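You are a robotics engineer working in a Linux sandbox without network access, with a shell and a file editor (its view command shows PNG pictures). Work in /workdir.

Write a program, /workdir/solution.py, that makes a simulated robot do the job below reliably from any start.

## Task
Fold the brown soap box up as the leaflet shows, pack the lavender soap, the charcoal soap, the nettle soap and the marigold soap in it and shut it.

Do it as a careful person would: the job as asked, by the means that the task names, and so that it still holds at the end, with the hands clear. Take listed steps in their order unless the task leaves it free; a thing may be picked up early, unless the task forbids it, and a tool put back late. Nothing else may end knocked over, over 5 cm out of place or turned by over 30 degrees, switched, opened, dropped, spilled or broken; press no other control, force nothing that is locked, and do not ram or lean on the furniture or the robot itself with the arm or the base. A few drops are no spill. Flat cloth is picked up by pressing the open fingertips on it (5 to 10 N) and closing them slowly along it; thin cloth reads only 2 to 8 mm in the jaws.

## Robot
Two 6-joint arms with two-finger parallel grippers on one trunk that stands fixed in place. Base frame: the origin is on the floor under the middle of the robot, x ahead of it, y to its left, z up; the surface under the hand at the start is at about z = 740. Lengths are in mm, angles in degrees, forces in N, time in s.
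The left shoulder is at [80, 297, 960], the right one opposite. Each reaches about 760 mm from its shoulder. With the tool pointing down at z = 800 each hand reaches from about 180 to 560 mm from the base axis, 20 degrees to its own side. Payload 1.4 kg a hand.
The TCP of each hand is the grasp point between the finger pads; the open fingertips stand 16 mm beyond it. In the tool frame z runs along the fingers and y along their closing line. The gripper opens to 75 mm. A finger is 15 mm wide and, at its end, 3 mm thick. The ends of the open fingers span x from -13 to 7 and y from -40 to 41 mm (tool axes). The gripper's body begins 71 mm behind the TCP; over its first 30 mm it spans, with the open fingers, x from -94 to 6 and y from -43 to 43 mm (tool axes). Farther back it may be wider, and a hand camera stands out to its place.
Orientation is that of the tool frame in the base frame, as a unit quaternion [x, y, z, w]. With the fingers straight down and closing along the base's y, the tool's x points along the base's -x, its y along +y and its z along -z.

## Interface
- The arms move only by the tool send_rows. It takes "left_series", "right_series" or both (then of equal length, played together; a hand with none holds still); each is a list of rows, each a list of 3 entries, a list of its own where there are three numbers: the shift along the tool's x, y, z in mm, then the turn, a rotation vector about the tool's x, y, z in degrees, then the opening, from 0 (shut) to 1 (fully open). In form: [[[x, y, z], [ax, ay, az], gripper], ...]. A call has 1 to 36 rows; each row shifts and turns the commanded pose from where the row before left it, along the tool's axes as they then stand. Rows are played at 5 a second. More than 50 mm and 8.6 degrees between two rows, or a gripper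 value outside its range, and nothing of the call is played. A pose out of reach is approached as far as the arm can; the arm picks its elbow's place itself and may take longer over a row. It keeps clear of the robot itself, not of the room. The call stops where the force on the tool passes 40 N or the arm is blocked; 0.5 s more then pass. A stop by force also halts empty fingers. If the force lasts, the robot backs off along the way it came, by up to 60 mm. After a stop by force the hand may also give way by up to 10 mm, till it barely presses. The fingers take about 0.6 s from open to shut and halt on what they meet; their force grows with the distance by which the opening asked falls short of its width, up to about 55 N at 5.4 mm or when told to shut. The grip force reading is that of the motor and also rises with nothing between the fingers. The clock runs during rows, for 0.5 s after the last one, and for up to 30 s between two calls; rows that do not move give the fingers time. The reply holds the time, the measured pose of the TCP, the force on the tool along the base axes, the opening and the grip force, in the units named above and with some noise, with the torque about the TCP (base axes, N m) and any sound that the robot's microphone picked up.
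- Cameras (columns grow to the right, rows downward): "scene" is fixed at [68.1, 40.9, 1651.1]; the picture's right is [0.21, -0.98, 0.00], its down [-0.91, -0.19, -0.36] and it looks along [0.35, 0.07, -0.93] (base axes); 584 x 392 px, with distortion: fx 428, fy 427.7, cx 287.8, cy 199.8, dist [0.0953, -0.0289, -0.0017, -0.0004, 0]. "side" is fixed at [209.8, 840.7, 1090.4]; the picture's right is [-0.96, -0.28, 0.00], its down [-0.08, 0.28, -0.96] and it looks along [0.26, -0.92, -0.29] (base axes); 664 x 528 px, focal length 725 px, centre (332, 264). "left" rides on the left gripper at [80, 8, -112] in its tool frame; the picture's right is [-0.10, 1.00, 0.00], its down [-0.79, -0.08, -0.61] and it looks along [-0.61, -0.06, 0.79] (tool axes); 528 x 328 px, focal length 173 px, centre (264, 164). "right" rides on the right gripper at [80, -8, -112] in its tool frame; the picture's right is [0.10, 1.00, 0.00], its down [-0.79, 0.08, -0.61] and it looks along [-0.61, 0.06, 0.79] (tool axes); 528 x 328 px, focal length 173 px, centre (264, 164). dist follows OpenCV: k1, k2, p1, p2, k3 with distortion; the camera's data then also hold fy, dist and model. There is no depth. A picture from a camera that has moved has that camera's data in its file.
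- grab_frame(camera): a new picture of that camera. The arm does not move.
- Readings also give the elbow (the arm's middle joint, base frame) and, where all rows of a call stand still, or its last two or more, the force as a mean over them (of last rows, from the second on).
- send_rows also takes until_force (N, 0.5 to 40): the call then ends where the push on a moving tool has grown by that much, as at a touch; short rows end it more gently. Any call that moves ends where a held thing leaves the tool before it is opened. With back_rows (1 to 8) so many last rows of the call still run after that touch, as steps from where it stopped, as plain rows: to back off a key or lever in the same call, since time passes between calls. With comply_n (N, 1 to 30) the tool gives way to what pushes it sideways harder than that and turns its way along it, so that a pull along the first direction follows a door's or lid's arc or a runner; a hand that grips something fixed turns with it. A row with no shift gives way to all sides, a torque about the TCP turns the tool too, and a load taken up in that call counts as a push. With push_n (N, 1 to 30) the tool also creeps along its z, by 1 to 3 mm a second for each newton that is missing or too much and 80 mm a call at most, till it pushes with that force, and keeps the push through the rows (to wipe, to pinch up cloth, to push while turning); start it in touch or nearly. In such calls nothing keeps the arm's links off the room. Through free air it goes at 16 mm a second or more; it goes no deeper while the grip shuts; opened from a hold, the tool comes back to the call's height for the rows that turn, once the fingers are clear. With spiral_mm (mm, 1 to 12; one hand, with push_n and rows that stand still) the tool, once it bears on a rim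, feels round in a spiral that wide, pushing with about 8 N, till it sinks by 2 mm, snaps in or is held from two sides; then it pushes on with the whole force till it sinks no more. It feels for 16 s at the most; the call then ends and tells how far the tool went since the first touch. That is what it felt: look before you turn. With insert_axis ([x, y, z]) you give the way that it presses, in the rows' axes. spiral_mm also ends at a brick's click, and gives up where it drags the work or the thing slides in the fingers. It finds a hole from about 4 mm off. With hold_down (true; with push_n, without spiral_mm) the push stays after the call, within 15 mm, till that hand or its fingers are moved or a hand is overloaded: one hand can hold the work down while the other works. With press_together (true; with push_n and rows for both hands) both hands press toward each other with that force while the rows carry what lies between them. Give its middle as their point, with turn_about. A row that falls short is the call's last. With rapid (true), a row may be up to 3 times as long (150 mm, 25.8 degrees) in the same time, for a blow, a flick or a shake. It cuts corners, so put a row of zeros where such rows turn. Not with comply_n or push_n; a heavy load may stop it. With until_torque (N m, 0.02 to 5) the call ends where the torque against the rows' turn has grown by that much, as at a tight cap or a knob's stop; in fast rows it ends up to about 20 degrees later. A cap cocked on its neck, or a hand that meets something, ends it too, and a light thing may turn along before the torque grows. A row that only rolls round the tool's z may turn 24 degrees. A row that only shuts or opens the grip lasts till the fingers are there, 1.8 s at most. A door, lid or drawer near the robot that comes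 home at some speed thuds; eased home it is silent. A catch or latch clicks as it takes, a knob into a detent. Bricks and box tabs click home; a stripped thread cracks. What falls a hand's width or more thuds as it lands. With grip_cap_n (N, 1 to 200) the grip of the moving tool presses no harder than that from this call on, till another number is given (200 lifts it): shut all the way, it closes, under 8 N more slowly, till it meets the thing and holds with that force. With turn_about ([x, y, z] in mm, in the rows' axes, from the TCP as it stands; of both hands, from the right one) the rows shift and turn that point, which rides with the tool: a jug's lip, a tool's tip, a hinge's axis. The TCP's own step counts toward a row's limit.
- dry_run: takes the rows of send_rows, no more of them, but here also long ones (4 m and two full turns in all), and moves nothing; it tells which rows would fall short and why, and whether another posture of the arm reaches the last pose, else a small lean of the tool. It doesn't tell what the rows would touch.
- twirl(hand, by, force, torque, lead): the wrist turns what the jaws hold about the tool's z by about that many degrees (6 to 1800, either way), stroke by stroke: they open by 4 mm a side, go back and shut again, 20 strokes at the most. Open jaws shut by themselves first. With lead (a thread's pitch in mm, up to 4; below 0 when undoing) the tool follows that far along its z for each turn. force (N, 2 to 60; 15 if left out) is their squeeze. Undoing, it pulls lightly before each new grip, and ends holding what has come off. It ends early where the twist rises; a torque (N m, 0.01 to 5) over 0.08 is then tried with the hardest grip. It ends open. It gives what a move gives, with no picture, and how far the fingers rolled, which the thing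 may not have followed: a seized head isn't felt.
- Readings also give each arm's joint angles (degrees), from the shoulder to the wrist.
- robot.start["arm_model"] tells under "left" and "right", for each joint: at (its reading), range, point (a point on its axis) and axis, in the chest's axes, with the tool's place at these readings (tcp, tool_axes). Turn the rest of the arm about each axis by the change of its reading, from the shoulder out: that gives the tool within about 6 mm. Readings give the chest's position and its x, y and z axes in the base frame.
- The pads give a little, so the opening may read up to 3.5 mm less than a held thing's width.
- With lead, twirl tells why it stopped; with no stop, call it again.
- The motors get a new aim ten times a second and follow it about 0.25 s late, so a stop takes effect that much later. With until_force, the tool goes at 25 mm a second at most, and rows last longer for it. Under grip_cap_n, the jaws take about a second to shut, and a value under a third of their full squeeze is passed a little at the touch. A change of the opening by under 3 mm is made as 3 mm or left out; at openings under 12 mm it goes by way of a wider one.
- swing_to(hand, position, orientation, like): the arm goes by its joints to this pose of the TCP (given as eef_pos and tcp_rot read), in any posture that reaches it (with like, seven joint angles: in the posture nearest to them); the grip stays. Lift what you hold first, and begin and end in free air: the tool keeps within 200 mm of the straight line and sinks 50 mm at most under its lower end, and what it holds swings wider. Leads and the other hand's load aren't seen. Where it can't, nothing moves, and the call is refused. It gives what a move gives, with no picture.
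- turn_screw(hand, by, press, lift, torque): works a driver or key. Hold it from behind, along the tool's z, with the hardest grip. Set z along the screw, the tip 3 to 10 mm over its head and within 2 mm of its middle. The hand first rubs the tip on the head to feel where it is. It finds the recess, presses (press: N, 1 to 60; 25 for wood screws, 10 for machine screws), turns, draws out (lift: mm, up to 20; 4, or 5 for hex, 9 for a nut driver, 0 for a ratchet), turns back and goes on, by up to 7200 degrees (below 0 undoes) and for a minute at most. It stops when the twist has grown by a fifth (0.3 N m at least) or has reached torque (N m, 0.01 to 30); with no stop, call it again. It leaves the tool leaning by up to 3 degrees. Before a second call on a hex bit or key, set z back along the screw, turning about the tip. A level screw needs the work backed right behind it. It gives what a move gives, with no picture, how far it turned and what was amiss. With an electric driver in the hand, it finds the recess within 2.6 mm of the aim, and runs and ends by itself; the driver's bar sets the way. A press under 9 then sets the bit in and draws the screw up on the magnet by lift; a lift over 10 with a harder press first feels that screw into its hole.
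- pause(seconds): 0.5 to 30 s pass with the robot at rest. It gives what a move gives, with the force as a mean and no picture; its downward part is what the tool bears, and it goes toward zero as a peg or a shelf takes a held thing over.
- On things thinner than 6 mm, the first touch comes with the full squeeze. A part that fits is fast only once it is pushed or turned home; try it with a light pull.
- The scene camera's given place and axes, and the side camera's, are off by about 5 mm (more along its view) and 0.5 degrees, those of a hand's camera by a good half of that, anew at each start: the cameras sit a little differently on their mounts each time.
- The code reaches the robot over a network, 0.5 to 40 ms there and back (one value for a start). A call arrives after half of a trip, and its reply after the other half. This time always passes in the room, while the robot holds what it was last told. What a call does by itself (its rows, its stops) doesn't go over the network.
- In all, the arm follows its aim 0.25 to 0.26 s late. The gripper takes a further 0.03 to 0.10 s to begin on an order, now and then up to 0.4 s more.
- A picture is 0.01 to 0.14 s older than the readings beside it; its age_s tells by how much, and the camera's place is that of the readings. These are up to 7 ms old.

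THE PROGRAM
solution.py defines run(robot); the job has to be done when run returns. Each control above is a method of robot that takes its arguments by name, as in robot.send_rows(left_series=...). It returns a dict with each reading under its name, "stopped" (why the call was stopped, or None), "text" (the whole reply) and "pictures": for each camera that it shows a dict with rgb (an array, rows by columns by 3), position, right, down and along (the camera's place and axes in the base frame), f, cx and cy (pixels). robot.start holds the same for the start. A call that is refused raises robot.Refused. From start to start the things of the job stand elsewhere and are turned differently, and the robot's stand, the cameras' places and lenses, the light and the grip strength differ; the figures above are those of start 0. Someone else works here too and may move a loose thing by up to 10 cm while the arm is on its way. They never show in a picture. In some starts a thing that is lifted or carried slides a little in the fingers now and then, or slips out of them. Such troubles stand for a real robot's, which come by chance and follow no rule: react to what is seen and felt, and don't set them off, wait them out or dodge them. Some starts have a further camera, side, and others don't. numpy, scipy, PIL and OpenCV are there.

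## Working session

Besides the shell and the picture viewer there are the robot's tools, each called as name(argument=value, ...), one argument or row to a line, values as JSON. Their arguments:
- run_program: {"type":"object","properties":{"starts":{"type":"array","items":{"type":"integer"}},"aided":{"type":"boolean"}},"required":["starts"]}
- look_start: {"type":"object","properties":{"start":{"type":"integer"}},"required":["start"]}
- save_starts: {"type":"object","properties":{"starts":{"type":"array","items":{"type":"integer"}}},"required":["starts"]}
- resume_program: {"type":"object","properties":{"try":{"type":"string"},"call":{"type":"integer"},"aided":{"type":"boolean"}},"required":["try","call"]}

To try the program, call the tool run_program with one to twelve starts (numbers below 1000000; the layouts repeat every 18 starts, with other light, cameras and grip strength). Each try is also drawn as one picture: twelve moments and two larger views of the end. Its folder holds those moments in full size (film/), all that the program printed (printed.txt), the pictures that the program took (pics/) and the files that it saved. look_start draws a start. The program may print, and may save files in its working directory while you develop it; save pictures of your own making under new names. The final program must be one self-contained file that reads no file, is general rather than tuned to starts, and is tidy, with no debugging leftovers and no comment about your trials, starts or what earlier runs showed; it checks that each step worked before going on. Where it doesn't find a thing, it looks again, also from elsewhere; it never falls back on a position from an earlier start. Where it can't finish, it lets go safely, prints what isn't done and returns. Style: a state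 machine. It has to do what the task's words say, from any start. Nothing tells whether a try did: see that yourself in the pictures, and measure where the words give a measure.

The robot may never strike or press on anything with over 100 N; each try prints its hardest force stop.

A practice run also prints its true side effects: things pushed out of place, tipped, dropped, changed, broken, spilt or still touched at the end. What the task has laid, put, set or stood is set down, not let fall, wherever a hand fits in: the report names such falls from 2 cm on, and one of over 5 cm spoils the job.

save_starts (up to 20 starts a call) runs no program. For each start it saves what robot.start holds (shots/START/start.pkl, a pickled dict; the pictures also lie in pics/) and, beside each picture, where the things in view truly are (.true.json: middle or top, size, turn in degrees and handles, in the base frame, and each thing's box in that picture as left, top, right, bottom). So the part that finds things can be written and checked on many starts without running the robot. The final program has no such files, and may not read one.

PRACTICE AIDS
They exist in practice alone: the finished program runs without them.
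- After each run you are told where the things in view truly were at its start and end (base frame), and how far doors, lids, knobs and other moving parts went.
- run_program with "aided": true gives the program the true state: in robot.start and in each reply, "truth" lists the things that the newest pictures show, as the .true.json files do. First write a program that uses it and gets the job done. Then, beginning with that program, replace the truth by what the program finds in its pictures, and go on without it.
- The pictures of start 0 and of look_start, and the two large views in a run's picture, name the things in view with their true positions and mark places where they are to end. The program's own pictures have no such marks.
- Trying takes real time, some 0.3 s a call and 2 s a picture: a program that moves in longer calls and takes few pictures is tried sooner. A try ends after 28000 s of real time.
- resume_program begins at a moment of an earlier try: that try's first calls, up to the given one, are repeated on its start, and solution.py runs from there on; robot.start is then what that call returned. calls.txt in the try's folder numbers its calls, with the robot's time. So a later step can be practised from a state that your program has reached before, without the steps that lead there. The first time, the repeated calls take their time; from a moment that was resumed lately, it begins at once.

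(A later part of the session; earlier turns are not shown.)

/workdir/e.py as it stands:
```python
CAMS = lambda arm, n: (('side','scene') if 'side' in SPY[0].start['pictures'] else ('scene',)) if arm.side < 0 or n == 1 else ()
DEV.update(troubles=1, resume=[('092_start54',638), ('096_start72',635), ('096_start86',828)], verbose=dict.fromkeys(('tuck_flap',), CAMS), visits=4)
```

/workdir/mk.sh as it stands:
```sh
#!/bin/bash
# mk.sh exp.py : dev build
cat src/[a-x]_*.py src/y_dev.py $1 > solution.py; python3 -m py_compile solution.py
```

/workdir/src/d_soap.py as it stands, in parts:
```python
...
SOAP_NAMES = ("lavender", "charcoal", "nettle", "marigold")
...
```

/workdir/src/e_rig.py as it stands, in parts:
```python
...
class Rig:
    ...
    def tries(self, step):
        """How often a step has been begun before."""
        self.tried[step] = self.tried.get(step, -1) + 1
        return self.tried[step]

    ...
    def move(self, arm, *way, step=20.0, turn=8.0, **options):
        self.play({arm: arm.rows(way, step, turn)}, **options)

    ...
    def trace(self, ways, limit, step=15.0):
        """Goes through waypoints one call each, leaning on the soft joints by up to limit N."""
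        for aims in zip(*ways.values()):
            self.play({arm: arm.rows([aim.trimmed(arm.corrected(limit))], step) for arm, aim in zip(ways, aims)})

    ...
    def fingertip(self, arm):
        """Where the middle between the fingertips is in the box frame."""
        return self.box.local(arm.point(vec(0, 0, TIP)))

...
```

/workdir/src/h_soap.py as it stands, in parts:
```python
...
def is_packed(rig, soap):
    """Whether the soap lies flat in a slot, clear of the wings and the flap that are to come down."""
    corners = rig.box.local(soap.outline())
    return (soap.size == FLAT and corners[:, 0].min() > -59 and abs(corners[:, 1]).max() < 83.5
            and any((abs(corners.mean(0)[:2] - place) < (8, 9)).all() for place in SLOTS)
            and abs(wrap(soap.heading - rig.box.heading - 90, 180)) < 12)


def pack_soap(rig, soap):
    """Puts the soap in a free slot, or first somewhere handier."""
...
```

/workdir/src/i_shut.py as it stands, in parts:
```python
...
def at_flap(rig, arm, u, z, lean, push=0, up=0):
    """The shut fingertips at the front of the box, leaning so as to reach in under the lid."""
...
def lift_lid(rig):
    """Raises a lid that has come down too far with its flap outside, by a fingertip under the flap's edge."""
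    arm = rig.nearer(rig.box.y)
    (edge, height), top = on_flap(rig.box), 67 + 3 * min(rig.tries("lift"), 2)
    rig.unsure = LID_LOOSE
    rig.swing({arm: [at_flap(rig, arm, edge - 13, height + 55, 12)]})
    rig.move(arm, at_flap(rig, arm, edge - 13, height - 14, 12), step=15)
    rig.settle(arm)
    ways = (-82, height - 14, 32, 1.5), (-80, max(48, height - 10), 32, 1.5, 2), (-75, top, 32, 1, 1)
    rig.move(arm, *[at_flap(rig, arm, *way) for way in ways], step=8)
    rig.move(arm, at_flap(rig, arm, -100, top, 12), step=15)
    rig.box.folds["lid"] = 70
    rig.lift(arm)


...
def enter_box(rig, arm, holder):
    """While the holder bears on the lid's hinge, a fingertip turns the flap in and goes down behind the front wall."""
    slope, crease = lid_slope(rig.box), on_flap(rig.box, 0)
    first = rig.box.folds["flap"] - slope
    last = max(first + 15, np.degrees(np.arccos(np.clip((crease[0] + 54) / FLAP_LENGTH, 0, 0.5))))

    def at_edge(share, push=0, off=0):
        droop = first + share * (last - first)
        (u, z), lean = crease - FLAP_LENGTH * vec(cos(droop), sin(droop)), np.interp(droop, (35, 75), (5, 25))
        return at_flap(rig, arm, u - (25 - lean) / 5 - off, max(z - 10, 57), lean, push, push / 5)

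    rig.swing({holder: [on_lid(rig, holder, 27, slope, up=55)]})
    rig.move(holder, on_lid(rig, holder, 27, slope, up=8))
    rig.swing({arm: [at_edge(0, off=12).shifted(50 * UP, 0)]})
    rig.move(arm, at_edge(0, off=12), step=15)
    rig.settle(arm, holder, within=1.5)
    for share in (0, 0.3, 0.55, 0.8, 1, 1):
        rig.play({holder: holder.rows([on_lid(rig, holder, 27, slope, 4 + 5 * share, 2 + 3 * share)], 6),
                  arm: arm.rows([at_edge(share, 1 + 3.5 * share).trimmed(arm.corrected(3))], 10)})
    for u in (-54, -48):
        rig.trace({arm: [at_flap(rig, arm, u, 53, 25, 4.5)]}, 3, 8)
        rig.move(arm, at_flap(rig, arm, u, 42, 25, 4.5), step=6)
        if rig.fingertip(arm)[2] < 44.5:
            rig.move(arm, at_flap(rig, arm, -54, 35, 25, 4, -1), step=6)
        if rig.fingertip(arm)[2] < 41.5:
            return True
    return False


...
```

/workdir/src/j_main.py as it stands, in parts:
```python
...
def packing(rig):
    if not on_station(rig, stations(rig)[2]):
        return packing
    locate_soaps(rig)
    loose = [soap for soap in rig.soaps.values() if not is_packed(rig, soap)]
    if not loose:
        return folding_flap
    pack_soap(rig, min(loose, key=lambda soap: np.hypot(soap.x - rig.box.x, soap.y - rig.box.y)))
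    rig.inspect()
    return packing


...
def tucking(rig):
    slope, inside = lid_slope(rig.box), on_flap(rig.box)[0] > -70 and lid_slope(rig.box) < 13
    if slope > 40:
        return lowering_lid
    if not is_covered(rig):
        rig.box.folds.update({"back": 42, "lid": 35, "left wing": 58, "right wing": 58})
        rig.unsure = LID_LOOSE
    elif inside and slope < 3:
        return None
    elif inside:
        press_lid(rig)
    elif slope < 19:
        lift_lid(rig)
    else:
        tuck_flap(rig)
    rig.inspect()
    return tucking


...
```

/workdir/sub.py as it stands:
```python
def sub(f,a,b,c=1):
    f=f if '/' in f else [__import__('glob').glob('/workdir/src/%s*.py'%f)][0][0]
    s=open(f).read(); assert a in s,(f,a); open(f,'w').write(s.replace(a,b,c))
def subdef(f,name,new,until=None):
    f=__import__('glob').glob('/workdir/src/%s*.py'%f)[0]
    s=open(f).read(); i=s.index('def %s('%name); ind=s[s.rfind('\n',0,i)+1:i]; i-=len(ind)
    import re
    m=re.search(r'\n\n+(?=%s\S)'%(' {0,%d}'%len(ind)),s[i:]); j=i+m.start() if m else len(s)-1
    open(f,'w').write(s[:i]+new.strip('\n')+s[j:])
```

```bash
cd /workdir; python3 - <<'EOF'
from sub import *
sub('i_','''    for u in (-54, -48):
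        rig.trace({arm: [at_flap(rig, arm, u, 53, 25, 4.5)]}, 3, 8)
        rig.move(arm, at_flap(rig, arm, u, 42, 25, 4.5), step=6)
        if rig.fingertip(arm)[2] < 44.5:
            rig.move(arm, at_flap(rig, arm, -54, 35, 25, 4, -1), step=6)
        if rig.fingertip(arm)[2] < 41.5:
            return True
''','''    for u in (-54, -47):
        rig.trace({arm: [at_flap(rig, arm, u, 54, 25, 4)]}, 3, 8)
        for z in (45, 39, 35):
            rig.move(arm, at_flap(rig, arm, u, z, 25, 4, -2), step=6)
            if rig.fingertip(arm)[2] > z + 7.5:
                break
        if rig.fingertip(arm)[2] < 42:
            return True
''')
sub('i_','max(z - 10, 57)','max(z - 10, 55)')
sub('i_','67 + 3 * min(rig.tries("lift"), 2)','61 + 3 * min(rig.tries("lift"), 2)')
sub('i_','(-75, top, 32, 1, 1)','(-78, top, 32, 1, 1)')
sub('j_','elif slope < 19:','elif slope < 18:')
EOF
sed -n 1,200p src/h_soap.py
```

```text
# ---------------------------------------------------------------- carrying the soaps

SLOTS = [(36, 43), (36, -43), (-24, 43), (-24, -43)]  # u and v; the soaps lie crosswise
GRASP, CARRY = 13.0, 54.0  # the fingertips under a held soap's top, and its underside over the table on its way
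HOVER = 75.0  # from so far above its grasp the hand looks at a soap


def grasp(soap, turn, pitch, height=0.0, gap=None, force=(0, 0, 0)):
    return Aim(soap.at((0, 0, soap.size[2] - GRASP + height)), orient(soap.heading + turn, pitch), gap, force=force)


def cramped(free, soap, turn):
    """Whether an open finger would come down on something beside a soap that lies on the table."""
    fingers = Soap(soap.name, soap.x, soap.y, soap.heading + turn, size=(16, 80, 0))
    return not soap.floor and (raster([fingers.outline()]) & ~free).sum() > 2


def handy(arm, soap, turn, pitch):
    """Whether the hand gets round the soap so, clear of the joints' stops and of the robot's own front."""
    for height in (0, CARRY):
        aim = grasp(soap, turn, pitch, height)
        q = arm.joints(aim.tcp, aim.R)
        if slack(q) < 7.5 or q[2] < ELBOW_BEND + 1 or not arm.clear(q):
            return False
    return True


def plan_carry(rig, soap, goals, turns):
    """The handiest arm, goal, turns of the hand against the soap at both ends, and pitch; or None."""
    plans, free = [], vacant(rig, soap)
    turns = [(turn, awkward) for turn, awkward in turns if not cramped(free, soap, turn)]
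    for arm in rig.arms:
        far = np.hypot(*(vec(soap.x, soap.y) - shoulder(arm.side)[:2])) / 10
        plans += [(far + awkward + pitch, arm, turn, pitch) for turn, awkward in turns
                  for pitch in (0, 6, 12, 18, 24, 30, 36, 41, 45) if handy(arm, soap, turn, pitch)]
    best = np.inf, None
    for cost, arm, turn, pitch in sorted(plans, key=lambda plan: plan[0]):
        ends = ((cost + 7 * rank, goal, turn + flip) for rank, goal in enumerate(goals) for flip in (0, 180))
        end = next((end for end in ends if end[0] < best[0] and handy(arm, *end[1:], pitch)), None)
        if end and rig.allows(arm, grasp(soap, turn, pitch, HOVER + 8, OPENING), grasp(soap, turn, pitch)):
            best = end[0], (arm, end[1], turn, end[2], pitch)
    return best[1]


def pick_soap(rig, arm, soap, turn, pitch):
    """Takes the soap from just above it."""
    lengthwise = abs(sin(turn)) > 0.7
    width = soap.size[0] if lengthwise else soap.size[1]
    span = width if lengthwise else width / abs(cos(turn))
    rig.move(arm, grasp(soap, turn, pitch, 28, min(OPENING, span + (10 if soap.floor else 23))))
    rig.settle(arm, within=1.2)
    rig.trace({arm: [grasp(soap, turn, pitch, 12), grasp(soap, turn, pitch)]}, 4)
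    if arm.point(vec(0, 0, TIP))[2] > arm.aim.place[2] + 7:
        raise Trouble("a finger landed on the %s soap" % soap.name)
    rig.grip(0, arm, grip_cap_n=25)
    if not width - 5 < arm.width < span + 3.5:
        raise Trouble("the %s soap is not in the fingers" % soap.name)
    rig.laden = arm
    rig.move(arm, grasp(soap, turn, pitch, CARRY, 0))


def bring_soap(rig, arm, start, goal, turn, pitch):
    """Carries the held soap round the lid and lowers it; tells whether it came down all the way."""
    box, way = rig.box, [grasp(goal, turn, pitch, CARRY)]
    (u0, v0, _), (u1, v1, _) = (box.local((soap.x, soap.y, 0)) for soap in (start, goal))
    if max(u0, u1) > 60 and min(abs(v0), abs(v1)) < 100:
        beside = box.at((min(u0, u1), 185 * np.sign(max(v0, v1, key=abs)), way[0].place[2] - TABLE))
        way.insert(0, Aim(beside, arm.aim.toward(way[0], 0.6).R))
    rig.move(arm, *way, step=25)
    rig.settle(arm, within=1.2)
    rig.trace({arm: [grasp(goal, turn, pitch, 30), grasp(goal, turn, pitch, 14),
                     grasp(goal, turn, pitch, force=-2 * UP)]}, 3)
    return arm.point(vec(0, 0, TIP))[2] < arm.aim.place[2] + 9


def carry_soap(rig, soap, plan):
    """Looks at the soap from just above and, if it still lies as it was seen, moves it as planned."""
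    arm, goal, turn, last, pitch = plan
    rig.swing({arm: [grasp(soap, turn, pitch, HOVER, OPENING)]})
    rig.rest()
    seen = fit_soap(rig, rig.look(arm), soap)
    if seen and seen.size == ON_EDGE and (goal.floor or not seen.floor):
        rig.park(arm)
        return put_aside(rig, seen) if seen.floor else shove_soap(rig, seen)
    if not seen or np.hypot(seen.x - soap.x, seen.y - soap.y) > 22 or abs(seen.heading - soap.heading) > 14:
        return rig.park(arm)
    goal.size = seen.size
    pick_soap(rig, arm, seen, turn, pitch)
    if not bring_soap(rig, arm, seen, goal, last, pitch):
        rig.move(arm, grasp(goal, last, pitch, CARRY))
        bring_soap(rig, arm, goal, seen, turn, pitch)
    rig.laden = None
    rig.grip(min(OPENING, arm.width + 9), arm, grip_cap_n=200)
    rig.lift(arm, height=110)
    rig.park(arm)


def shove_soap(rig, soap):
    """With the shut fingertips, tips a soap on edge over, or draws a flat one a little toward a handier place."""
    arm, free = rig.nearer(soap.y), vacant(rig, soap)
    facing = bearing(*(vec(soap.x, soap.y) - shoulder(arm.side)[:2]))
    if soap.size == ON_EDGE:
        angles, stroke = (90, -90), ((-30, 38, 0), (16, 38, 0))
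    else:
        angles, stroke = range(0, 360, 15), ((10, 24, 0), (10, 24, 6), (80, 24, 6))

    def cost(way):
        ends = [soap.outline(6) + ahead * way for ahead in (35, 70)]
        return 3 * (raster(ends) & ~free).sum() + np.hypot(*(ends[1].mean(0)[:2] - (400, 220 * arm.side)))

    way = min((yaw(soap.heading + angle)[:, 0] for angle in angles), key=cost)
    for turn in (0, 60, -60, 90, -90):
        aims = [Aim(soap.at((0, 0, z)) + ahead * way, orient(facing + turn), 0, force=force * (0.6 * way - UP))
                for ahead, z, force in stroke]
        above = aims[0].shifted(50 * UP, 0)
        if rig.allows(arm, above, *aims):
            rig.swing({arm: [above]})
            rig.settle(arm)
            rig.move(arm, *aims, step=10)
            rig.lift(arm)
            return rig.park(arm)
    raise Trouble("the %s soap cannot be reached" % soap.name)


def put_aside(rig, soap):
    """Takes a soap in whatever way it can be had and sets it down lengthwise on a free, handy spot."""
    sides = (False,) if "front" in rig.box.fixed else (False, True)
    goals = [Soap(soap.name, x, y, 0.0) for across in sides for x, y in free_spots(rig, soap, rig.lane, across)[:320:16]]
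    turns = [(turn + flip, awkward) for flip in (0, 180)
             for turn, awkward in ((0, 0), (15, 20), (-15, 20), (90, 28), (28, 40), (-28, 40))]
    plan = plan_carry(rig, soap, goals, turns)
    if plan:
        carry_soap(rig, soap, plan)
    else:
        shove_soap(rig, soap)


def slot(rig, name, u, v):
    return Soap(name, *rig.box.at((u, v, 0))[:2], rig.box.heading + 90, CARD)


def is_packed(rig, soap):
    """Whether the soap lies flat in a slot, clear of the wings and the flap that are to come down."""
    corners = rig.box.local(soap.outline())
    return (soap.size == FLAT and corners[:, 0].min() > -59 and abs(corners[:, 1]).max() < 83.5
            and any((abs(corners.mean(0)[:2] - place) < (8, 9)).all() for place in SLOTS)
            and abs(wrap(soap.heading - rig.box.heading - 90, 180)) < 12)


def pack_soap(rig, soap):
    """Puts the soap in a free slot, or first somewhere handier."""
    others = raster([other.outline() for other in rig.soaps.values() if other is not soap])
    slots = [slot(rig, soap.name, *place) for place in SLOTS]
    free = [goal for goal in slots if not (others & raster([goal.outline(-4)])).any()]
    side = np.sign(rig.box.local((soap.x, soap.y, 0))[1])
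    free.sort(key=lambda goal: np.sign(rig.box.local((goal.x, goal.y, 0))[1]) != side)
    plan = plan_carry(rig, soap, free, [(0, 0), (180, 0)])
    if plan:
        carry_soap(rig, soap, plan)
    else:
        put_aside(rig, soap)
```

```bash
cd /workdir; grep -n "SOAP_NAMES" src/*.py | head; python3 - <<'EOF'
from sub import *
sub('j_','''    loose = [soap for soap in rig.soaps.values() if not is_packed(rig, soap)]
    if not loose:
        return folding_flap
    pack_soap(rig, min(loose, key=lambda soap: np.hypot(soap.x - rig.box.x, soap.y - rig.box.y)))
''','''    loose = [rig.soaps[name] for name in SOAP_NAMES if not is_packed(rig, rig.soaps[name])]
    if not loose:
        return folding_flap
    pack_soap(rig, loose[0])
''')
EOF
echo "DEV.update(troubles=8, visits=8)" > e.py; ./mk.sh e.py; python3 -c "import solution"; rm -rf old/src_099; cp -r src old/src_099
```

```text
src/d_soap.py:6:SOAP_NAMES = ("lavender", "charcoal", "nettle", "marigold")
src/d_soap.py:99:    for name in SOAP_NAMES:
src/j_main.py:13:            if len(found) < len(SOAP_NAMES):
src/j_main.py:20:    if len(found) < len(SOAP_NAMES):
src/j_main.py:22:    if len(found) < len(SOAP_NAMES):
src/y_dev.py:135:        if DEV['truth_soap']: return {n: tsoap(rig, n) for n in SOAP_NAMES if spy.when.get(n + ' soap', -9) > spy.n - len(views)}
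```

run_program(
  starts=[90,93,94,95,97,98,99,102,103,104,106,107],
  aided=true,
)

```text
start 90: the program ran to its end; ended at 1080 s after 691 calls; force stops 0; side effects: none; picture: runs/099_start90/film.png
truly, at the start (base frame, mm): brown soap box middle [325.0, 96.0, 741.0], turned -82.0 degrees; lavender soap middle [343.0, 277.0, 752.0], turned 17.0 degrees; brown soap box inside top [326.0, 96.0, 743.0], turned -82.0 degrees; charcoal soap middle [445.0, 305.0, 752.0], turned -85.0 degrees; nettle soap middle [276.0, -133.0, 752.0], turned -134.0 degrees; marigold soap middle [426.0, -130.0, 752.0], turned 116.0 degrees; brown soap box left side middle [308.0, 206.0, 741.0], turned to 0.0 degrees (shut 90.0, open 0.0); brown soap box left back ear middle [400.0, 219.0, 741.0], turned to 0.0 degrees (shut 90.0, open 0.0); brown soap box left front ear middle [215.0, 192.0, 741.0], turned to 0.0 degrees (shut 90.0, open 0.0); brown soap box back wall middle [418.0, 110.0, 741.0], turned to -0.0 degrees (shut 90.0, open 0.0); brown soap box left lid wing middle [493.0, 223.0, 741.0], turned to 0.0 degrees (shut 90.0, open 0.0); brown soap box front wall middle [232.0, 82.0, 741.0], turned to -0.0 degrees (shut 90.0, open 0.0); brown soap box right front ear middle [247.0, -28.0, 741.0], turned to 0.0 degrees (shut 90.0, open 0.0); brown soap box wall top middle [209.0, 79.0, 741.0], turned to 0.0 degrees (shut 90.0, open 0.0); brown soap box lid middle [505.0, 123.0, 741.0], turned to 0.0 degrees (shut 90.0, open 0.0); brown soap box right side middle [341.0, -14.0, 741.0], turned to 0.0 degrees (shut 90.0, open 0.0)
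truly, at the end (base frame, mm): brown soap box middle [348.0, 63.0, 741.0], turned -92.0 degrees; lavender soap middle [385.0, 105.0, 755.0], turned -92.0 degrees; brown soap box inside top [350.0, 63.0, 743.0], turned -92.0 degrees; charcoal soap middle [324.0, 107.0, 755.0], turned -91.0 degrees; nettle soap middle [386.0, 17.0, 755.0], turned -92.0 degrees; marigold soap middle [326.0, 21.0, 755.0], turned -91.0 degrees; brown soap box left side middle [351.0, 155.0, 761.0], turned to 89.9 degrees (shut 90.0, open 0.0); gift crate middle [308.0, 500.0, 756.0], turned -90.0 degrees; brown soap box left lid wing middle [355.0, 151.0, 763.0], turned to 87.2 degrees (shut 90.0, open 0.0); brown soap box wall top middle [277.0, 65.0, 781.0], turned to 86.8 degrees (shut 90.0, open 0.0); brown soap box inner wall middle [281.0, 65.0, 762.0], turned to 92.1 degrees (shut 90.0, open 0.0); brown soap box front wall middle [274.0, 65.0, 761.0], turned to 89.2 degrees (shut 90.0, open 0.0); brown soap box lid middle [354.0, 63.0, 777.0], turned to 94.0 degrees (shut 90.0, open 0.0); brown soap box lid flap middle [285.0, 65.0, 759.0], turned to 85.8 degrees (shut 90.0, open 0.0); brown soap box back wall middle [423.0, 61.0, 761.0], turned to 88.5 degrees (shut 90.0, open 0.0); brown soap box right side middle [345.0, -28.0, 761.0], turned to 90.8 degrees (shut 90.0, open 0.0)
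truly, parts that move: brown soap box left side turns from 90 (shut) to 0 (open) degrees: 0 at the start, 0 to 152.2 on the way, 89.9 at the end; brown soap box left back ear turns from 90 (shut) to 0 (open) degrees: 0 at the start, -46 to 172 on the way, 90.1 at the end; brown soap box left front ear turns from 90 (shut) to 0 (open) degrees: 0 at the start, -46.1 to 161 on the way, 89.5 at the end; brown soap box back wall turns from 90 (shut) to 0 (open) degrees: -0 at the start, -0.2 to 88.8 on the way, 88.5 at the end; brown soap box left lid wing turns from 90 (shut) to 0 (open) degrees: 0 at the start, -0.2 to 111.5 on the way, 87.2 at the end; brown soap box front wall turns from 90 (shut) to 0 (open) degrees: -0 at the start, -0 to 90.9 on the way, 89.2 at the end; brown soap box right front ear turns from 90 (shut) to 0 (open) degrees: 0 at the start, -73.4 to 163 on the way, 89.5 at the end; brown soap box wall top turns from 90 (shut) to 0 (open) degrees: 0 at the start, 0 to 98.4 on the way, 86.8 at the end

start 93: the program ran to its end; ended at 1177 s after 795 calls; force stops 0; side effects: none; picture: runs/099_start93/film.png
truly, at the start (base frame, mm): brown soap box middle [341.0, -75.0, 741.0], turned -67.0 degrees; lavender soap middle [303.0, 152.0, 752.0], turned 151.0 degrees; brown soap box inside top [343.0, -74.0, 743.0], turned -67.0 degrees; charcoal soap middle [425.0, 133.0, 752.0], turned 111.0 degrees; nettle soap middle [539.0, -260.0, 752.0], turned -41.0 degrees; marigold soap middle [306.0, -329.0, 752.0], turned 45.0 degrees; brown soap box left side middle [299.0, 28.0, 741.0], turned to -0.0 degrees (shut 90.0, open 0.0); brown soap box right front ear middle [296.0, -214.0, 741.0], turned to 0.0 degrees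 (shut 90.0, open 0.0); brown soap box right side middle [384.0, -178.0, 741.0], turned to 0.0 degrees (shut 90.0, open 0.0); brown soap box left front ear middle [211.0, -9.0, 741.0], turned to 0.0 degrees (shut 90.0, open 0.0); brown soap box left back ear middle [385.0, 63.0, 741.0], turned to 0.0 degrees (shut 90.0, open 0.0); brown soap box front wall middle [255.0, -111.0, 741.0], turned to 0.0 degrees (shut 90.0, open 0.0); brown soap box wall top middle [234.0, -120.0, 741.0], turned to 0.0 degrees (shut 90.0, open 0.0); brown soap box right back ear middle [470.0, -142.0, 741.0], turned to 0.0 degrees (shut 90.0, open 0.0); brown soap box inner wall middle [213.0, -128.0, 741.0], turned to 0.0 degrees (shut 90.0, open 0.0); brown soap box back wall middle [428.0, -39.0, 741.0], turned to 0.0 degrees (shut 90.0, open 0.0)
truly, at the end (base frame, mm): brown soap box middle [349.0, -8.0, 741.0], turned -92.0 degrees; lavender soap middle [383.0, 33.0, 755.0], turned 89.0 degrees; brown soap box inside top [350.0, -8.0, 743.0], turned -92.0 degrees; charcoal soap middle [323.0, 33.0, 755.0], turned 88.0 degrees; nettle soap middle [384.0, -52.0, 755.0], turned 88.0 degrees; marigold soap middle [324.0, -49.0, 755.0], turned 88.0 degrees; gift crate middle [308.0, 350.0, 756.0], turned -90.0 degrees; brown soap box right side middle [346.0, -100.0, 761.0], turned to 89.5 degrees (shut 90.0, open 0.0); brown soap box right lid wing middle [350.0, -96.0, 765.0], turned to 87.0 degrees (shut 90.0, open 0.0); brown soap box left side middle [351.0, 84.0, 761.0], turned to 89.0 degrees (shut 90.0, open 0.0); brown soap box left lid wing middle [355.0, 80.0, 765.0], turned to 86.9 degrees (shut 90.0, open 0.0); brown soap box right front ear middle [276.0, -73.0, 761.0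], turned to 89.5 degrees (shut 90.0, open 0.0); brown soap box left front ear middle [280.0, 62.0, 761.0], turned to 89.5 degrees (shut 90.0, open 0.0); brown soap box right back ear middle [418.0, -79.0, 761.0], turned to 89.4 degrees (shut 90.0, open 0.0); brown soap box left back ear middle [422.0, 60.0, 761.0], turned to 89.4 degrees (shut 90.0, open 0.0); brown soap box wall top middle [278.0, -6.0, 781.0], turned to 87.3 degrees (shut 90.0, open 0.0)
truly, parts that move: brown soap box left side turns from 90 (shut) to 0 (open) degrees: -0 at the start, -0.1 to 157.4 on the way, 89 at the end; brown soap box right front ear turns from 90 (shut) to 0 (open) degrees: 0 at the start, -72.7 to 160.1 on the way, 89.5 at the end; brown soap box right side turns from 90 (shut) to 0 (open) degrees: 0 at the start, -0.1 to 160 on the way, 89.5 at the end; brown soap box left front ear turns from 90 (shut) to 0 (open) degrees: 0 at the start, -63.4 to 159.4 on the way, 89.5 at the end; brown soap box left back ear turns from 90 (shut) to 0 (open) degrees: 0 at the start, -63.4 to 172.1 on the way, 89.4 at the end; brown soap box front wall turns from 90 (shut) to 0 (open) degrees: 0 at the start, 0 to 91.6 on the way, 89.2 at the end; brown soap box wall top turns from 90 (shut) to 0 (open) degrees: 0 at the start, -0.6 to 97.4 on the way, 87.3 at the end; brown soap box right back ear turns from 90 (shut) to 0 (open) degrees: 0 at the start, -72.6 to 172.1 on the way, 89.4 at the end

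start 94: the program ran to its end; ended at 1149 s after 731 calls; force stops 0; side effects: none; picture: runs/099_start94/film.png
truly, at the start (base frame, mm): brown soap box middle [309.0, -66.0, 741.0], turned -86.0 degrees; lavender soap middle [281.0, 218.0, 752.0], turned 128.0 degrees; brown soap box inside top [311.0, -66.0, 743.0], turned -86.0 degrees; charcoal soap middle [523.0, 231.0, 752.0], turned 121.0 degrees; nettle soap middle [302.0, -234.0, 752.0], turned -14.0 degrees; marigold soap middle [414.0, -312.0, 752.0], turned 98.0 degrees; brown soap box left side middle [301.0, 45.0, 741.0], turned to 0.0 degrees (shut 90.0, open 0.0); brown soap box left front ear middle [207.0, 37.0, 741.0], turned to 0.0 degrees (shut 90.0, open 0.0); brown soap box right side middle [318.0, -177.0, 741.0], turned to 0.0 degrees (shut 90.0, open 0.0); brown soap box left back ear middle [394.0, 51.0, 741.0], turned to 0.0 degrees (shut 90.0, open 0.0); brown soap box front wall middle [216.0, -73.0, 741.0], turned to -0.0 degrees (shut 90.0, open 0.0); brown soap box wall top middle [193.0, -75.0, 741.0], turned to 0.0 degrees (shut 90.0, open 0.0); brown soap box right back ear middle [410.0, -170.0, 741.0], turned to 0.0 degrees (shut 90.0, open 0.0); brown soap box inner wall middle [171.0, -76.0, 741.0], turned to 0.0 degrees (shut 90.0, open 0.0); brown soap box right front ear middle [223.0, -184.0, 741.0], turned to 0.0 degrees (shut 90.0, open 0.0); brown soap box back wall middle [403.0, -59.0, 741.0], turned to -0.0 degrees (shut 90.0, open 0.0)
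truly, at the end (base frame, mm): brown soap box middle [349.0, -3.0, 741.0], turned -90.0 degrees; lavender soap middle [386.0, 41.0, 755.0], turned 91.0 degrees; brown soap box inside top [351.0, -3.0, 743.0], turned -90.0 degrees; charcoal soap middle [325.0, 42.0, 755.0], turned 90.0 degrees; nettle soap middle [386.0, -47.0, 755.0], turned 90.0 degrees; marigold soap middle [326.0, -51.0, 755.0], turned -90.0 degrees; gift crate middle [308.0, 400.0, 756.0], turned -90.0 degrees; brown soap box right side middle [350.0, -95.0, 761.0], turned to 89.0 degrees (shut 90.0, open 0.0); brown soap box right lid wing middle [354.0, -91.0, 766.0], turned to 86.9 degrees (shut 90.0, open 0.0); brown soap box left side middle [349.0, 89.0, 761.0], turned to 89.5 degrees (shut 90.0, open 0.0); brown soap box left lid wing middle [352.0, 85.0, 766.0], turned to 87.0 degrees (shut 90.0, open 0.0); brown soap box right front ear middle [279.0, -71.0, 761.0], turned to 89.5 degrees (shut 90.0, open 0.0); brown soap box left front ear middle [278.0, 64.0, 761.0], turned to 89.5 degrees (shut 90.0, open 0.0); brown soap box right back ear middle [421.0, -72.0, 761.0], turned to 89.4 degrees (shut 90.0, open 0.0); brown soap box left back ear middle [420.0, 67.0, 761.0], turned to 89.4 degrees (shut 90.0, open 0.0); brown soap box wall top middle [278.0, -3.0, 781.0], turned to 86.3 degrees (shut 90.0, open 0.0)
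truly, parts that move: brown soap box left side turns from 90 (shut) to 0 (open) degrees: 0 at the start, 0 to 160.4 on the way, 89.5 at the end; brown soap box left front ear turns from 90 (shut) to 0 (open) degrees: 0 at the start, -75.4 to 160.3 on the way, 89.5 at the end; brown soap box right side turns from 90 (shut) to 0 (open) degrees: 0 at the start, 0 to 150.8 on the way, 89 at the end; brown soap box left back ear turns from 90 (shut) to 0 (open) degrees: 0 at the start, -75.4 to 172.1 on the way, 89.4 at the end; brown soap box front wall turns from 90 (shut) to 0 (open) degrees: -0 at the start, -0 to 91.5 on the way, 89.2 at the end; brown soap box wall top turns from 90 (shut) to 0 (open) degrees: 0 at the start, -0.6 to 97.1 on the way, 86.3 at the end; brown soap box right back ear turns from 90 (shut) to 0 (open) degrees: 0 at the start, -40.7 to 172.1 on the way, 89.4 at the end; brown soap box inner wall turns from 90 (shut) to 0 (open) degrees: 0 at the start, -1.6 to 119.7 on the way, 92.6 at the end

start 95: the program ran to its end; ended at 1101 s after 699 calls; force stops 0; side effects: none; picture: runs/099_start95/film.png
truly, at the start (base frame, mm): brown soap box middle [433.0, -65.0, 741.0], turned -79.0 degrees; lavender soap middle [446.0, 182.0, 752.0], turned -111.0 degrees; brown soap box inside top [434.0, -65.0, 743.0], turned -79.0 degrees; charcoal soap middle [672.0, 162.0, 752.0], turned 88.0 degrees; nettle soap middle [460.0, -405.0, 752.0], turned 157.0 degrees; marigold soap middle [561.0, -290.0, 752.0], turned -128.0 degrees; gift crate middle [458.0, 350.0, 756.0], turned -90.0 degrees; pink face cloth middle [553.0, 663.0, 763.0], its own corners [[556.0, 736.0, 746.0], [499.0, 652.0, 745.0], [588.0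, 532.0, 745.0], [625.0, 736.0, 746.0]], 33% lying open; brown soap box right front ear middle [361.0, -193.0, 741.0], turned to 0.0 degrees (shut 90.0, open 0.0)
truly, at the end (base frame, mm): brown soap box middle [351.0, -10.0, 741.0], turned -90.0 degrees; lavender soap middle [387.0, 32.0, 755.0], turned 90.0 degrees; brown soap box inside top [353.0, -10.0, 743.0], turned -90.0 degrees; charcoal soap middle [327.0, 33.0, 755.0], turned 90.0 degrees; nettle soap middle [386.0, -54.0, 755.0], turned -90.0 degrees; marigold soap middle [326.0, -52.0, 755.0], turned -90.0 degrees; gift crate middle [458.0, 350.0, 756.0], turned -90.0 degrees; brown soap box right side middle [352.0, -102.0, 761.0], turned to 89.1 degrees (shut 90.0, open 0.0); brown soap box right lid wing middle [355.0, -97.0, 766.0], turned to 86.9 degrees (shut 90.0, open 0.0); brown soap box left side middle [350.0, 82.0, 761.0], turned to 88.9 degrees (shut 90.0, open 0.0); brown soap box left lid wing middle [354.0, 78.0, 766.0], turned to 86.9 degrees (shut 90.0, open 0.0); brown soap box right back ear middle [422.0, -79.0, 761.0], turned to 89.3 degrees (shut 90.0, open 0.0); brown soap box left back ear middle [421.0, 60.0, 761.0], turned to 89.8 degrees (shut 90.0, open 0.0); brown soap box wall top middle [280.0, -10.0, 781.0], turned to 86.7 degrees (shut 90.0, open 0.0); brown soap box lid flap middle [288.0, -10.0, 765.0], turned to 87.3 degrees (shut 90.0, open 0.0); brown soap box lid middle [357.0, -10.0, 780.0], turned to 92.2 degrees (shut 90.0, open 0.0)
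truly, parts that move: brown soap box right front ear turns from 90 (shut) to 0 (open) degrees: 0 at the start, -32.2 to 162.1 on the way, 89.5 at the end; brown soap box right side turns from 90 (shut) to 0 (open) degrees: 0 at the start, 0 to 148.3 on the way, 89.1 at the end; brown soap box inner wall turns from 90 (shut) to 0 (open) degrees: 0 at the start, -1.6 to 116.2 on the way, 92.2 at the end; brown soap box wall top turns from 90 (shut) to 0 (open) degrees: 0 at the start, -0.4 to 97.6 on the way, 86.7 at the end; brown soap box front wall turns from 90 (shut) to 0 (open) degrees: -0 at the start, -0 to 91.5 on the way, 89.2 at the end; brown soap box left front ear turns from 90 (shut) to 0 (open) degrees: 0 at the start, -39.4 to 161.3 on the way, 89.5 at the end; brown soap box right back ear turns from 90 (shut) to 0 (open) degrees: 0 at the start, -32.2 to 172.1 on the way, 89.3 at the end; brown soap box left side turns from 90 (shut) to 0 (open) degrees: 0 at the start, 0 to 150.1 on the way, 88.9 at the end

start 97: the program ran to its end; ended at 1181 s after 834 calls; force stops 0; side effects: none; picture: runs/099_start97/film.png
truly, at the start (base frame, mm): brown soap box middle [480.0, 54.0, 741.0], turned -174.0 degrees; lavender soap middle [309.0, 242.0, 752.0], turned -157.0 degrees; brown soap box inside top [480.0, 53.0, 743.0], turned -174.0 degrees; charcoal soap middle [455.0, 288.0, 752.0], turned -12.0 degrees; nettle soap middle [211.0, -300.0, 752.0], turned 32.0 degrees; marigold soap middle [367.0, -282.0, 752.0], turned 99.0 degrees; brown soap box right front ear middle [359.0, 137.0, 741.0], turned to 0.0 degrees (shut 90.0, open 0.0); brown soap box right back ear middle [379.0, -50.0, 741.0], turned to 0.0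 degrees (shut 90.0, open 0.0); brown soap box right lid wing middle [398.0, -140.0, 741.0], turned to 0.0 degrees (shut 90.0, open 0.0); brown soap box wall top middle [467.0, 170.0, 741.0], turned to 0.0 degrees (shut 90.0, open 0.0); brown soap box inner wall middle [465.0, 193.0, 741.0], turned to 0.0 degrees (shut 90.0, open 0.0); brown soap box front wall middle [470.0, 148.0, 741.0], turned to -0.0 degrees (shut 90.0, open 0.0); brown soap box right side middle [369.0, 43.0, 741.0], turned to 0.0 degrees (shut 90.0, open 0.0); brown soap box lid middle [499.0, -127.0, 741.0], turned to 0.0 degrees (shut 90.0, open 0.0); brown soap box back wall middle [489.0, -39.0, 741.0], turned to -0.0 degrees (shut 90.0, open 0.0); brown soap box lid flap middle [507.0, -210.0, 741.0], turned to 0.0 degrees (shut 90.0, open 0.0)
truly, at the end (base frame, mm): brown soap box middle [350.0, -9.0, 741.0], turned -90.0 degrees; lavender soap middle [386.0, 32.0, 755.0], turned 90.0 degrees; brown soap box inside top [352.0, -9.0, 743.0], turned -90.0 degrees; charcoal soap middle [325.0, 33.0, 755.0], turned -90.0 degrees; nettle soap middle [383.0, -52.0, 755.0], turned 90.0 degrees; marigold soap middle [324.0, -51.0, 755.0], turned -91.0 degrees; gift crate middle [308.0, 450.0, 756.0], turned -90.0 degrees; brown soap box right side middle [350.0, -100.0, 761.0], turned to 90.0 degrees (shut 90.0, open 0.0); brown soap box right lid wing middle [355.0, -96.0, 763.0], turned to 87.2 degrees (shut 90.0, open 0.0); brown soap box left side middle [350.0, 83.0, 761.0], turned to 89.9 degrees (shut 90.0, open 0.0); brown soap box left lid wing middle [354.0, 79.0, 763.0], turned to 87.2 degrees (shut 90.0, open 0.0); brown soap box right back ear middle [421.0, -78.0, 761.0],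 turned to 89.4 degrees (shut 90.0, open 0.0); brown soap box left back ear middle [421.0, 61.0, 761.0], turned to 89.3 degrees (shut 90.0, open 0.0); brown soap box wall top middle [279.0, -9.0, 781.0], turned to 87.5 degrees (shut 90.0, open 0.0); brown soap box lid middle [356.0, -9.0, 777.0], turned to 94.8 degrees (shut 90.0, open 0.0); brown soap box inner wall middle [283.0, -9.0, 762.0], turned to 91.4 degrees (shut 90.0, open 0.0)
truly, parts that move: brown soap box right front ear turns from 90 (shut) to 0 (open) degrees: 0 at the start, -49.3 to 159.8 on the way, 89.5 at the end; brown soap box right back ear turns from 90 (shut) to 0 (open) degrees: 0 at the start, -49.3 to 172.1 on the way, 89.4 at the end; brown soap box right lid wing turns from 90 (shut) to 0 (open) degrees: 0 at the start, -0.6 to 112.8 on the way, 87.2 at the end; brown soap box wall top turns from 90 (shut) to 0 (open) degrees: 0 at the start, -0.1 to 98.6 on the way, 87.5 at the end; brown soap box inner wall turns from 90 (shut) to 0 (open) degrees: 0 at the start, -1.3 to 119.7 on the way, 91.4 at the end; brown soap box front wall turns from 90 (shut) to 0 (open) degrees: -0 at the start, -0.1 to 91.1 on the way, 89.2 at the end; brown soap box right side turns from 90 (shut) to 0 (open) degrees: 0 at the start, -0.1 to 153.1 on the way, 90 at the end; brown soap box lid turns from 90 (shut) to 0 (open) degrees: 0 at the start, -1.1 to 94.8 on the way, 94.8 at the end

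start 98: the program ran to its end; ended at 1063 s after 701 calls; force stops 0; side effects: none; picture: runs/099_start98/film.png
truly, at the start (base frame, mm): brown soap box middle [430.0, -37.0, 741.0], turned -90.0 degrees; lavender soap middle [280.0, 205.0, 752.0], turned -60.0 degrees; brown soap box inside top [432.0, -37.0, 743.0], turned -90.0 degrees; charcoal soap middle [502.0, 205.0, 752.0], turned 122.0 degrees; nettle soap middle [463.0, -238.0, 752.0], turned 69.0 degrees; marigold soap middle [357.0, -229.0, 752.0], turned 113.0 degrees; brown soap box left front ear middle [335.0, 74.0, 741.0], turned to 0.0 degrees (shut 90.0, open 0.0); brown soap box left side middle [430.0, 74.0, 741.0], turned to 0.0 degrees (shut 90.0, open 0.0); brown soap box right front ear middle [335.0, -148.0, 741.0], turned to 0.0 degrees (shut 90.0, open 0.0); brown soap box wall top middle [313.0, -37.0, 741.0], turned to 0.0 degrees (shut 90.0, open 0.0); brown soap box inner wall middle [291.0, -37.0, 741.0], turned to 0.0 degrees (shut 90.0, open 0.0); brown soap box front wall middle [336.0, -37.0, 741.0], turned to -0.0 degrees (shut 90.0, open 0.0); brown soap box right side middle [430.0, -148.0, 741.0], turned to 0.0 degrees (shut 90.0, open 0.0); brown soap box left back ear middle [523.0, 74.0, 741.0], turned to 0.0 degrees (shut 90.0, open 0.0); gift crate middle [408.0, 400.0, 756.0], turned -90.0 degrees; brown soap box right back ear middle [523.0, -148.0, 741.0], turned to 0.0 degrees (shut 90.0, open 0.0)
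truly, at the end (base frame, mm): brown soap box middle [347.0, -20.0, 741.0], turned -90.0 degrees; lavender soap middle [382.0, 21.0, 755.0], turned -88.0 degrees; brown soap box inside top [349.0, -20.0, 743.0], turned -90.0 degrees; charcoal soap middle [321.0, 25.0, 755.0], turned 91.0 degrees; nettle soap middle [382.0, -61.0, 755.0], turned 90.0 degrees; marigold soap middle [324.0, -62.0, 755.0], turned -90.0 degrees; gift crate middle [408.0, 400.0, 756.0], turned -90.0 degrees; brown soap box right side middle [347.0, -112.0, 761.0], turned to 89.0 degrees (shut 90.0, open 0.0); brown soap box right lid wing middle [351.0, -108.0, 766.0], turned to 86.9 degrees (shut 90.0, open 0.0); brown soap box left side middle [347.0, 72.0, 761.0], turned to 88.9 degrees (shut 90.0, open 0.0); brown soap box left lid wing middle [351.0, 68.0, 766.0], turned to 86.9 degrees (shut 90.0, open 0.0); brown soap box right back ear middle [418.0, -90.0, 761.0], turned to 89.4 degrees (shut 90.0, open 0.0); brown soap box wall top middle [276.0, -20.0, 781.0], turned to 87.4 degrees (shut 90.0, open 0.0); brown soap box lid middle [353.0, -20.0, 780.0], turned to 91.5 degrees (shut 90.0, open 0.0); brown soap box lid flap middle [284.0, -20.0, 765.0], turned to 88.2 degrees (shut 90.0, open 0.0); brown soap box inner wall middle [280.0, -20.0, 762.0], turned to 91.6 degrees (shut 90.0, open 0.0)
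truly, parts that move: brown soap box left front ear turns from 90 (shut) to 0 (open) degrees: 0 at the start, -47 to 159.7 on the way, 89.5 at the end; brown soap box left side turns from 90 (shut) to 0 (open) degrees: 0 at the start, 0 to 152.4 on the way, 88.9 at the end; brown soap box right front ear turns from 90 (shut) to 0 (open) degrees: 0 at the start, -35.7 to 161.8 on the way, 89.5 at the end; brown soap box wall top turns from 90 (shut) to 0 (open) degrees: 0 at the start, 0 to 97.7 on the way, 87.4 at the end; brown soap box inner wall turns from 90 (shut) to 0 (open) degrees: 0 at the start, -1 to 112.6 on the way, 91.6 at the end; brown soap box front wall turns from 90 (shut) to 0 (open) degrees: -0 at the start, -0 to 91.4 on the way, 89.2 at the end; brown soap box right side turns from 90 (shut) to 0 (open) degrees: 0 at the start, 0 to 149.3 on the way, 89 at the end; brown soap box left back ear turns from 90 (shut) to 0 (open) degrees: 0 at the start, -47 to 172.1 on the way, 89.4 at the end

start 99: the program ran to its end; ended at 1181 s after 790 calls; force stops 0; side effects: none; picture: runs/099_start99/film.png
truly, at the start (base frame, mm): brown soap box middle [374.0, 34.0, 741.0], turned -86.0 degrees; lavender soap middle [606.0, 240.0, 752.0], turned -57.0 degrees; brown soap box inside top [376.0, 34.0, 743.0], turned -86.0 degrees; charcoal soap middle [328.0, 259.0, 752.0], turned 31.0 degrees; nettle soap middle [360.0, -174.0, 752.0], turned 147.0 degrees; marigold soap middle [561.0, -206.0, 752.0], turned 85.0 degrees; brown soap box left side middle [366.0, 145.0, 741.0], turned to 0.0 degrees (shut 90.0, open 0.0); brown soap box right front ear middle [287.0, -84.0, 741.0], turned to 0.0 degrees (shut 90.0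, open 0.0); brown soap box right side middle [382.0, -77.0, 741.0], turned to 0.0 degrees (shut 90.0, open 0.0); brown soap box left front ear middle [271.0, 138.0, 741.0], turned to 0.0 degrees (shut 90.0, open 0.0); brown soap box left back ear middle [459.0, 151.0, 741.0], turned to 0.0 degrees (shut 90.0, open 0.0); brown soap box front wall middle [280.0, 27.0, 741.0], turned to -0.0 degrees (shut 90.0, open 0.0); brown soap box wall top middle [258.0, 26.0, 741.0], turned to -0.0 degrees (shut 90.0, open 0.0); brown soap box inner wall middle [235.0, 24.0, 741.0], turned to -0.0 degrees (shut 90.0, open 0.0); brown soap box right back ear middle [475.0, -70.0, 741.0], turned to 0.0 degrees (shut 90.0, open 0.0); brown soap box back wall middle [467.0, 41.0, 741.0], turned to -0.0 degrees (shut 90.0, open 0.0)
truly, at the end (base frame, mm): brown soap box middle [356.0, 8.0, 741.0], turned -95.0 degrees; lavender soap middle [394.0, 48.0, 755.0], turned -95.0 degrees; brown soap box inside top [358.0, 8.0, 743.0], turned -95.0 degrees; charcoal soap middle [336.0, 54.0, 755.0], turned -96.0 degrees; nettle soap middle [389.0, -38.0, 755.0], turned -94.0 degrees; marigold soap middle [329.0, -31.0, 755.0], turned -94.0 degrees; gift crate middle [408.0, 450.0, 756.0], turned -90.0 degrees; brown soap box left side middle [364.0, 100.0, 761.0], turned to 89.2 degrees (shut 90.0, open 0.0); brown soap box left lid wing middle [368.0, 95.0, 765.0], turned to 87.0 degrees (shut 90.0, open 0.0); brown soap box right side middle [348.0, -83.0, 761.0], turned to 89.1 degrees (shut 90.0, open 0.0); brown soap box right lid wing middle [352.0, -80.0, 765.0], turned to 86.9 degrees (shut 90.0, open 0.0); brown soap box left back ear middle [433.0, 71.0, 761.0], turned to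 89.3 degrees (shut 90.0, open 0.0); brown soap box wall top middle [285.0, 15.0, 781.0], turned to 87.2 degrees (shut 90.0, open 0.0); brown soap box right back ear middle [420.0, -67.0, 761.0], turned to 89.4 degrees (shut 90.0, open 0.0); brown soap box front wall middle [282.0, 15.0, 761.0], turned to 89.2 degrees (shut 90.0, open 0.0); brown soap box lid flap middle [293.0, 14.0, 763.0], turned to 86.9 degrees (shut 90.0, open 0.0)
truly, parts that move: brown soap box left side turns from 90 (shut) to 0 (open) degrees: 0 at the start, 0 to 155.3 on the way, 89.2 at the end; brown soap box right front ear turns from 90 (shut) to 0 (open) degrees: 0 at the start, -49.2 to 162 on the way, 89.5 at the end; brown soap box right side turns from 90 (shut) to 0 (open) degrees: 0 at the start, 0 to 153 on the way, 89.1 at the end; brown soap box left front ear turns from 90 (shut) to 0 (open) degrees: 0 at the start, -56.6 to 159 on the way, 89.5 at the end; brown soap box left back ear turns from 90 (shut) to 0 (open) degrees: 0 at the start, -56.6 to 172 on the way, 89.3 at the end; brown soap box front wall turns from 90 (shut) to 0 (open) degrees: -0 at the start, -0.1 to 91.3 on the way, 89.2 at the end; brown soap box wall top turns from 90 (shut) to 0 (open) degrees: -0 at the start, -0 to 100.8 on the way, 87.2 at the end; brown soap box inner wall turns from 90 (shut) to 0 (open) degrees: -0 at the start, -2.6 to 119.1 on the way, 91.7 at the end

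start 102: the program ran to its end; ended at 1128 s after 721 calls; force stops 0; side effects: none; picture: runs/099_start102/film.png
truly, at the start (base frame, mm): brown soap box middle [403.0, 59.0, 741.0], turned -128.0 degrees; lavender soap middle [346.0, 275.0, 752.0], turned -130.0 degrees; brown soap box inside top [404.0, 57.0, 743.0], turned -128.0 degrees; charcoal soap middle [451.0, 239.0, 752.0], turned 179.0 degrees; nettle soap middle [301.0, -172.0, 752.0], turned -5.0 degrees; marigold soap middle [476.0, -278.0, 752.0], turned -13.0 degrees; brown soap box wall top middle [311.0, 131.0, 741.0], turned to 0.0 degrees (shut 90.0, open 0.0); brown soap box inner wall middle [293.0, 144.0, 741.0], turned to 0.0 degrees (shut 90.0, open 0.0); brown soap box front wall middle [329.0, 116.0, 741.0], turned to -0.0 degrees (shut 90.0, open 0.0); brown soap box right front ear middle [260.0, 30.0, 741.0], turned to 0.0 degrees (shut 90.0, open 0.0); brown soap box left front ear middle [397.0, 204.0, 741.0], turned to 0.0 degrees (shut 90.0, open 0.0); brown soap box right side middle [334.0, -29.0, 741.0], turned to 0.0 degrees (shut 90.0, open 0.0); brown soap box left side middle [471.0, 146.0, 741.0], turned to 0.0 degrees (shut 90.0, open 0.0); brown soap box back wall middle [476.0, 1.0, 741.0], turned to -0.0 degrees (shut 90.0, open 0.0); brown soap box right back ear middle [407.0, -86.0, 741.0], turned to 0.0 degrees (shut 90.0, open 0.0); brown soap box left back ear middle [544.0, 88.0, 741.0], turned to 0.0 degrees (shut 90.0, open 0.0)
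truly, at the end (base frame, mm): brown soap box middle [349.0, 18.0, 741.0], turned -90.0 degrees; lavender soap middle [385.0, 63.0, 755.0], turned 90.0 degrees; brown soap box inside top [350.0, 18.0, 743.0], turned -90.0 degrees; charcoal soap middle [325.0, 60.0, 755.0], turned 90.0 degrees; nettle soap middle [384.0, -25.0, 755.0], turned 91.0 degrees; marigold soap middle [325.0, -26.0, 755.0], turned 90.0 degrees; gift crate middle [408.0, 450.0, 756.0], turned -90.0 degrees; brown soap box left side middle [349.0, 110.0, 761.0], turned to 89.9 degrees (shut 90.0, open 0.0); brown soap box left lid wing middle [353.0, 106.0, 763.0], turned to 87.2 degrees (shut 90.0, open 0.0); brown soap box left front ear middle [278.0, 86.0, 761.0], turned to 89.5 degrees (shut 90.0, open 0.0); brown soap box right side middle [349.0, -73.0, 761.0], turned to 89.9 degrees (shut 90.0, open 0.0); brown soap box right lid wing middle [353.0, -69.0, 763.0], turned to 87.2 degrees (shut 90.0, open 0.0); brown soap box left back ear middle [420.0, 88.0, 761.0], turned to 89.4 degrees (shut 90.0, open 0.0); brown soap box right front ear middle [278.0, -49.0, 761.0], turned to 89.5 degrees (shut 90.0, open 0.0); brown soap box wall top middle [278.0, 19.0, 781.0], turned to 87.5 degrees (shut 90.0, open 0.0); brown soap box right back ear middle [420.0, -51.0, 761.0], turned to 89.4 degrees (shut 90.0, open 0.0)
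truly, parts that move: brown soap box wall top turns from 90 (shut) to 0 (open) degrees: 0 at the start, -0.2 to 98.4 on the way, 87.5 at the end; brown soap box inner wall turns from 90 (shut) to 0 (open) degrees: 0 at the start, -0.9 to 120 on the way, 91.5 at the end; brown soap box front wall turns from 90 (shut) to 0 (open) degrees: -0 at the start, -0 to 91.2 on the way, 89.2 at the end; brown soap box right front ear turns from 90 (shut) to 0 (open) degrees: 0 at the start, -71.9 to 161.8 on the way, 89.5 at the end; brown soap box left front ear turns from 90 (shut) to 0 (open) degrees: 0 at the start, -48.1 to 162.5 on the way, 89.5 at the end; brown soap box right side turns from 90 (shut) to 0 (open) degrees: 0 at the start, -0.1 to 159.8 on the way, 89.9 at the end; brown soap box left side turns from 90 (shut) to 0 (open) degrees: 0 at the start, -0.1 to 152.8 on the way, 89.9 at the end; brown soap box back wall turns from 90 (shut) to 0 (open) degrees: -0 at the start, -0.1 to 89.5 on the way, 85.7 at the end

start 103: the program ran to its end; ended at 1388 s after 831 calls; force stops 0; side effects: none; picture: runs/099_start103/film.png
truly, at the start (base frame, mm): brown soap box middle [420.0, 43.0, 741.0], turned -100.0 degrees; lavender soap middle [357.0, 259.0, 752.0], turned -73.0 degrees; brown soap box inside top [422.0, 42.0, 743.0], turned -100.0 degrees; charcoal soap middle [474.0, 243.0, 752.0], turned 45.0 degrees; nettle soap middle [628.0, -188.0, 752.0], turned 109.0 degrees; marigold soap middle [489.0, -209.0, 752.0], turned -65.0 degrees; brown soap box left front ear middle [346.0, 168.0, 741.0], turned to 0.0 degrees (shut 90.0, open 0.0); brown soap box wall top middle [305.0, 63.0, 741.0], turned to -0.0 degrees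 (shut 90.0, open 0.0); brown soap box inner wall middle [283.0, 67.0, 741.0], turned to -0.0 degrees (shut 90.0, open 0.0); brown soap box front wall middle [328.0, 59.0, 741.0], turned to -0.0 degrees (shut 90.0, open 0.0); brown soap box left side middle [439.0, 152.0, 741.0], turned to 0.0 degrees (shut 90.0, open 0.0); brown soap box right front ear middle [307.0, -50.0, 741.0], turned to 0.0 degrees (shut 90.0, open 0.0); brown soap box right side middle [401.0, -67.0, 741.0], turned to 0.0 degrees (shut 90.0, open 0.0); brown soap box left back ear middle [531.0, 136.0, 741.0], turned to 0.0 degrees (shut 90.0, open 0.0); brown soap box back wall middle [512.0, 27.0, 741.0], turned to -0.0 degrees (shut 90.0, open 0.0); brown soap box right back ear middle [493.0, -83.0, 741.0], turned to 0.0 degrees (shut 90.0, open 0.0)
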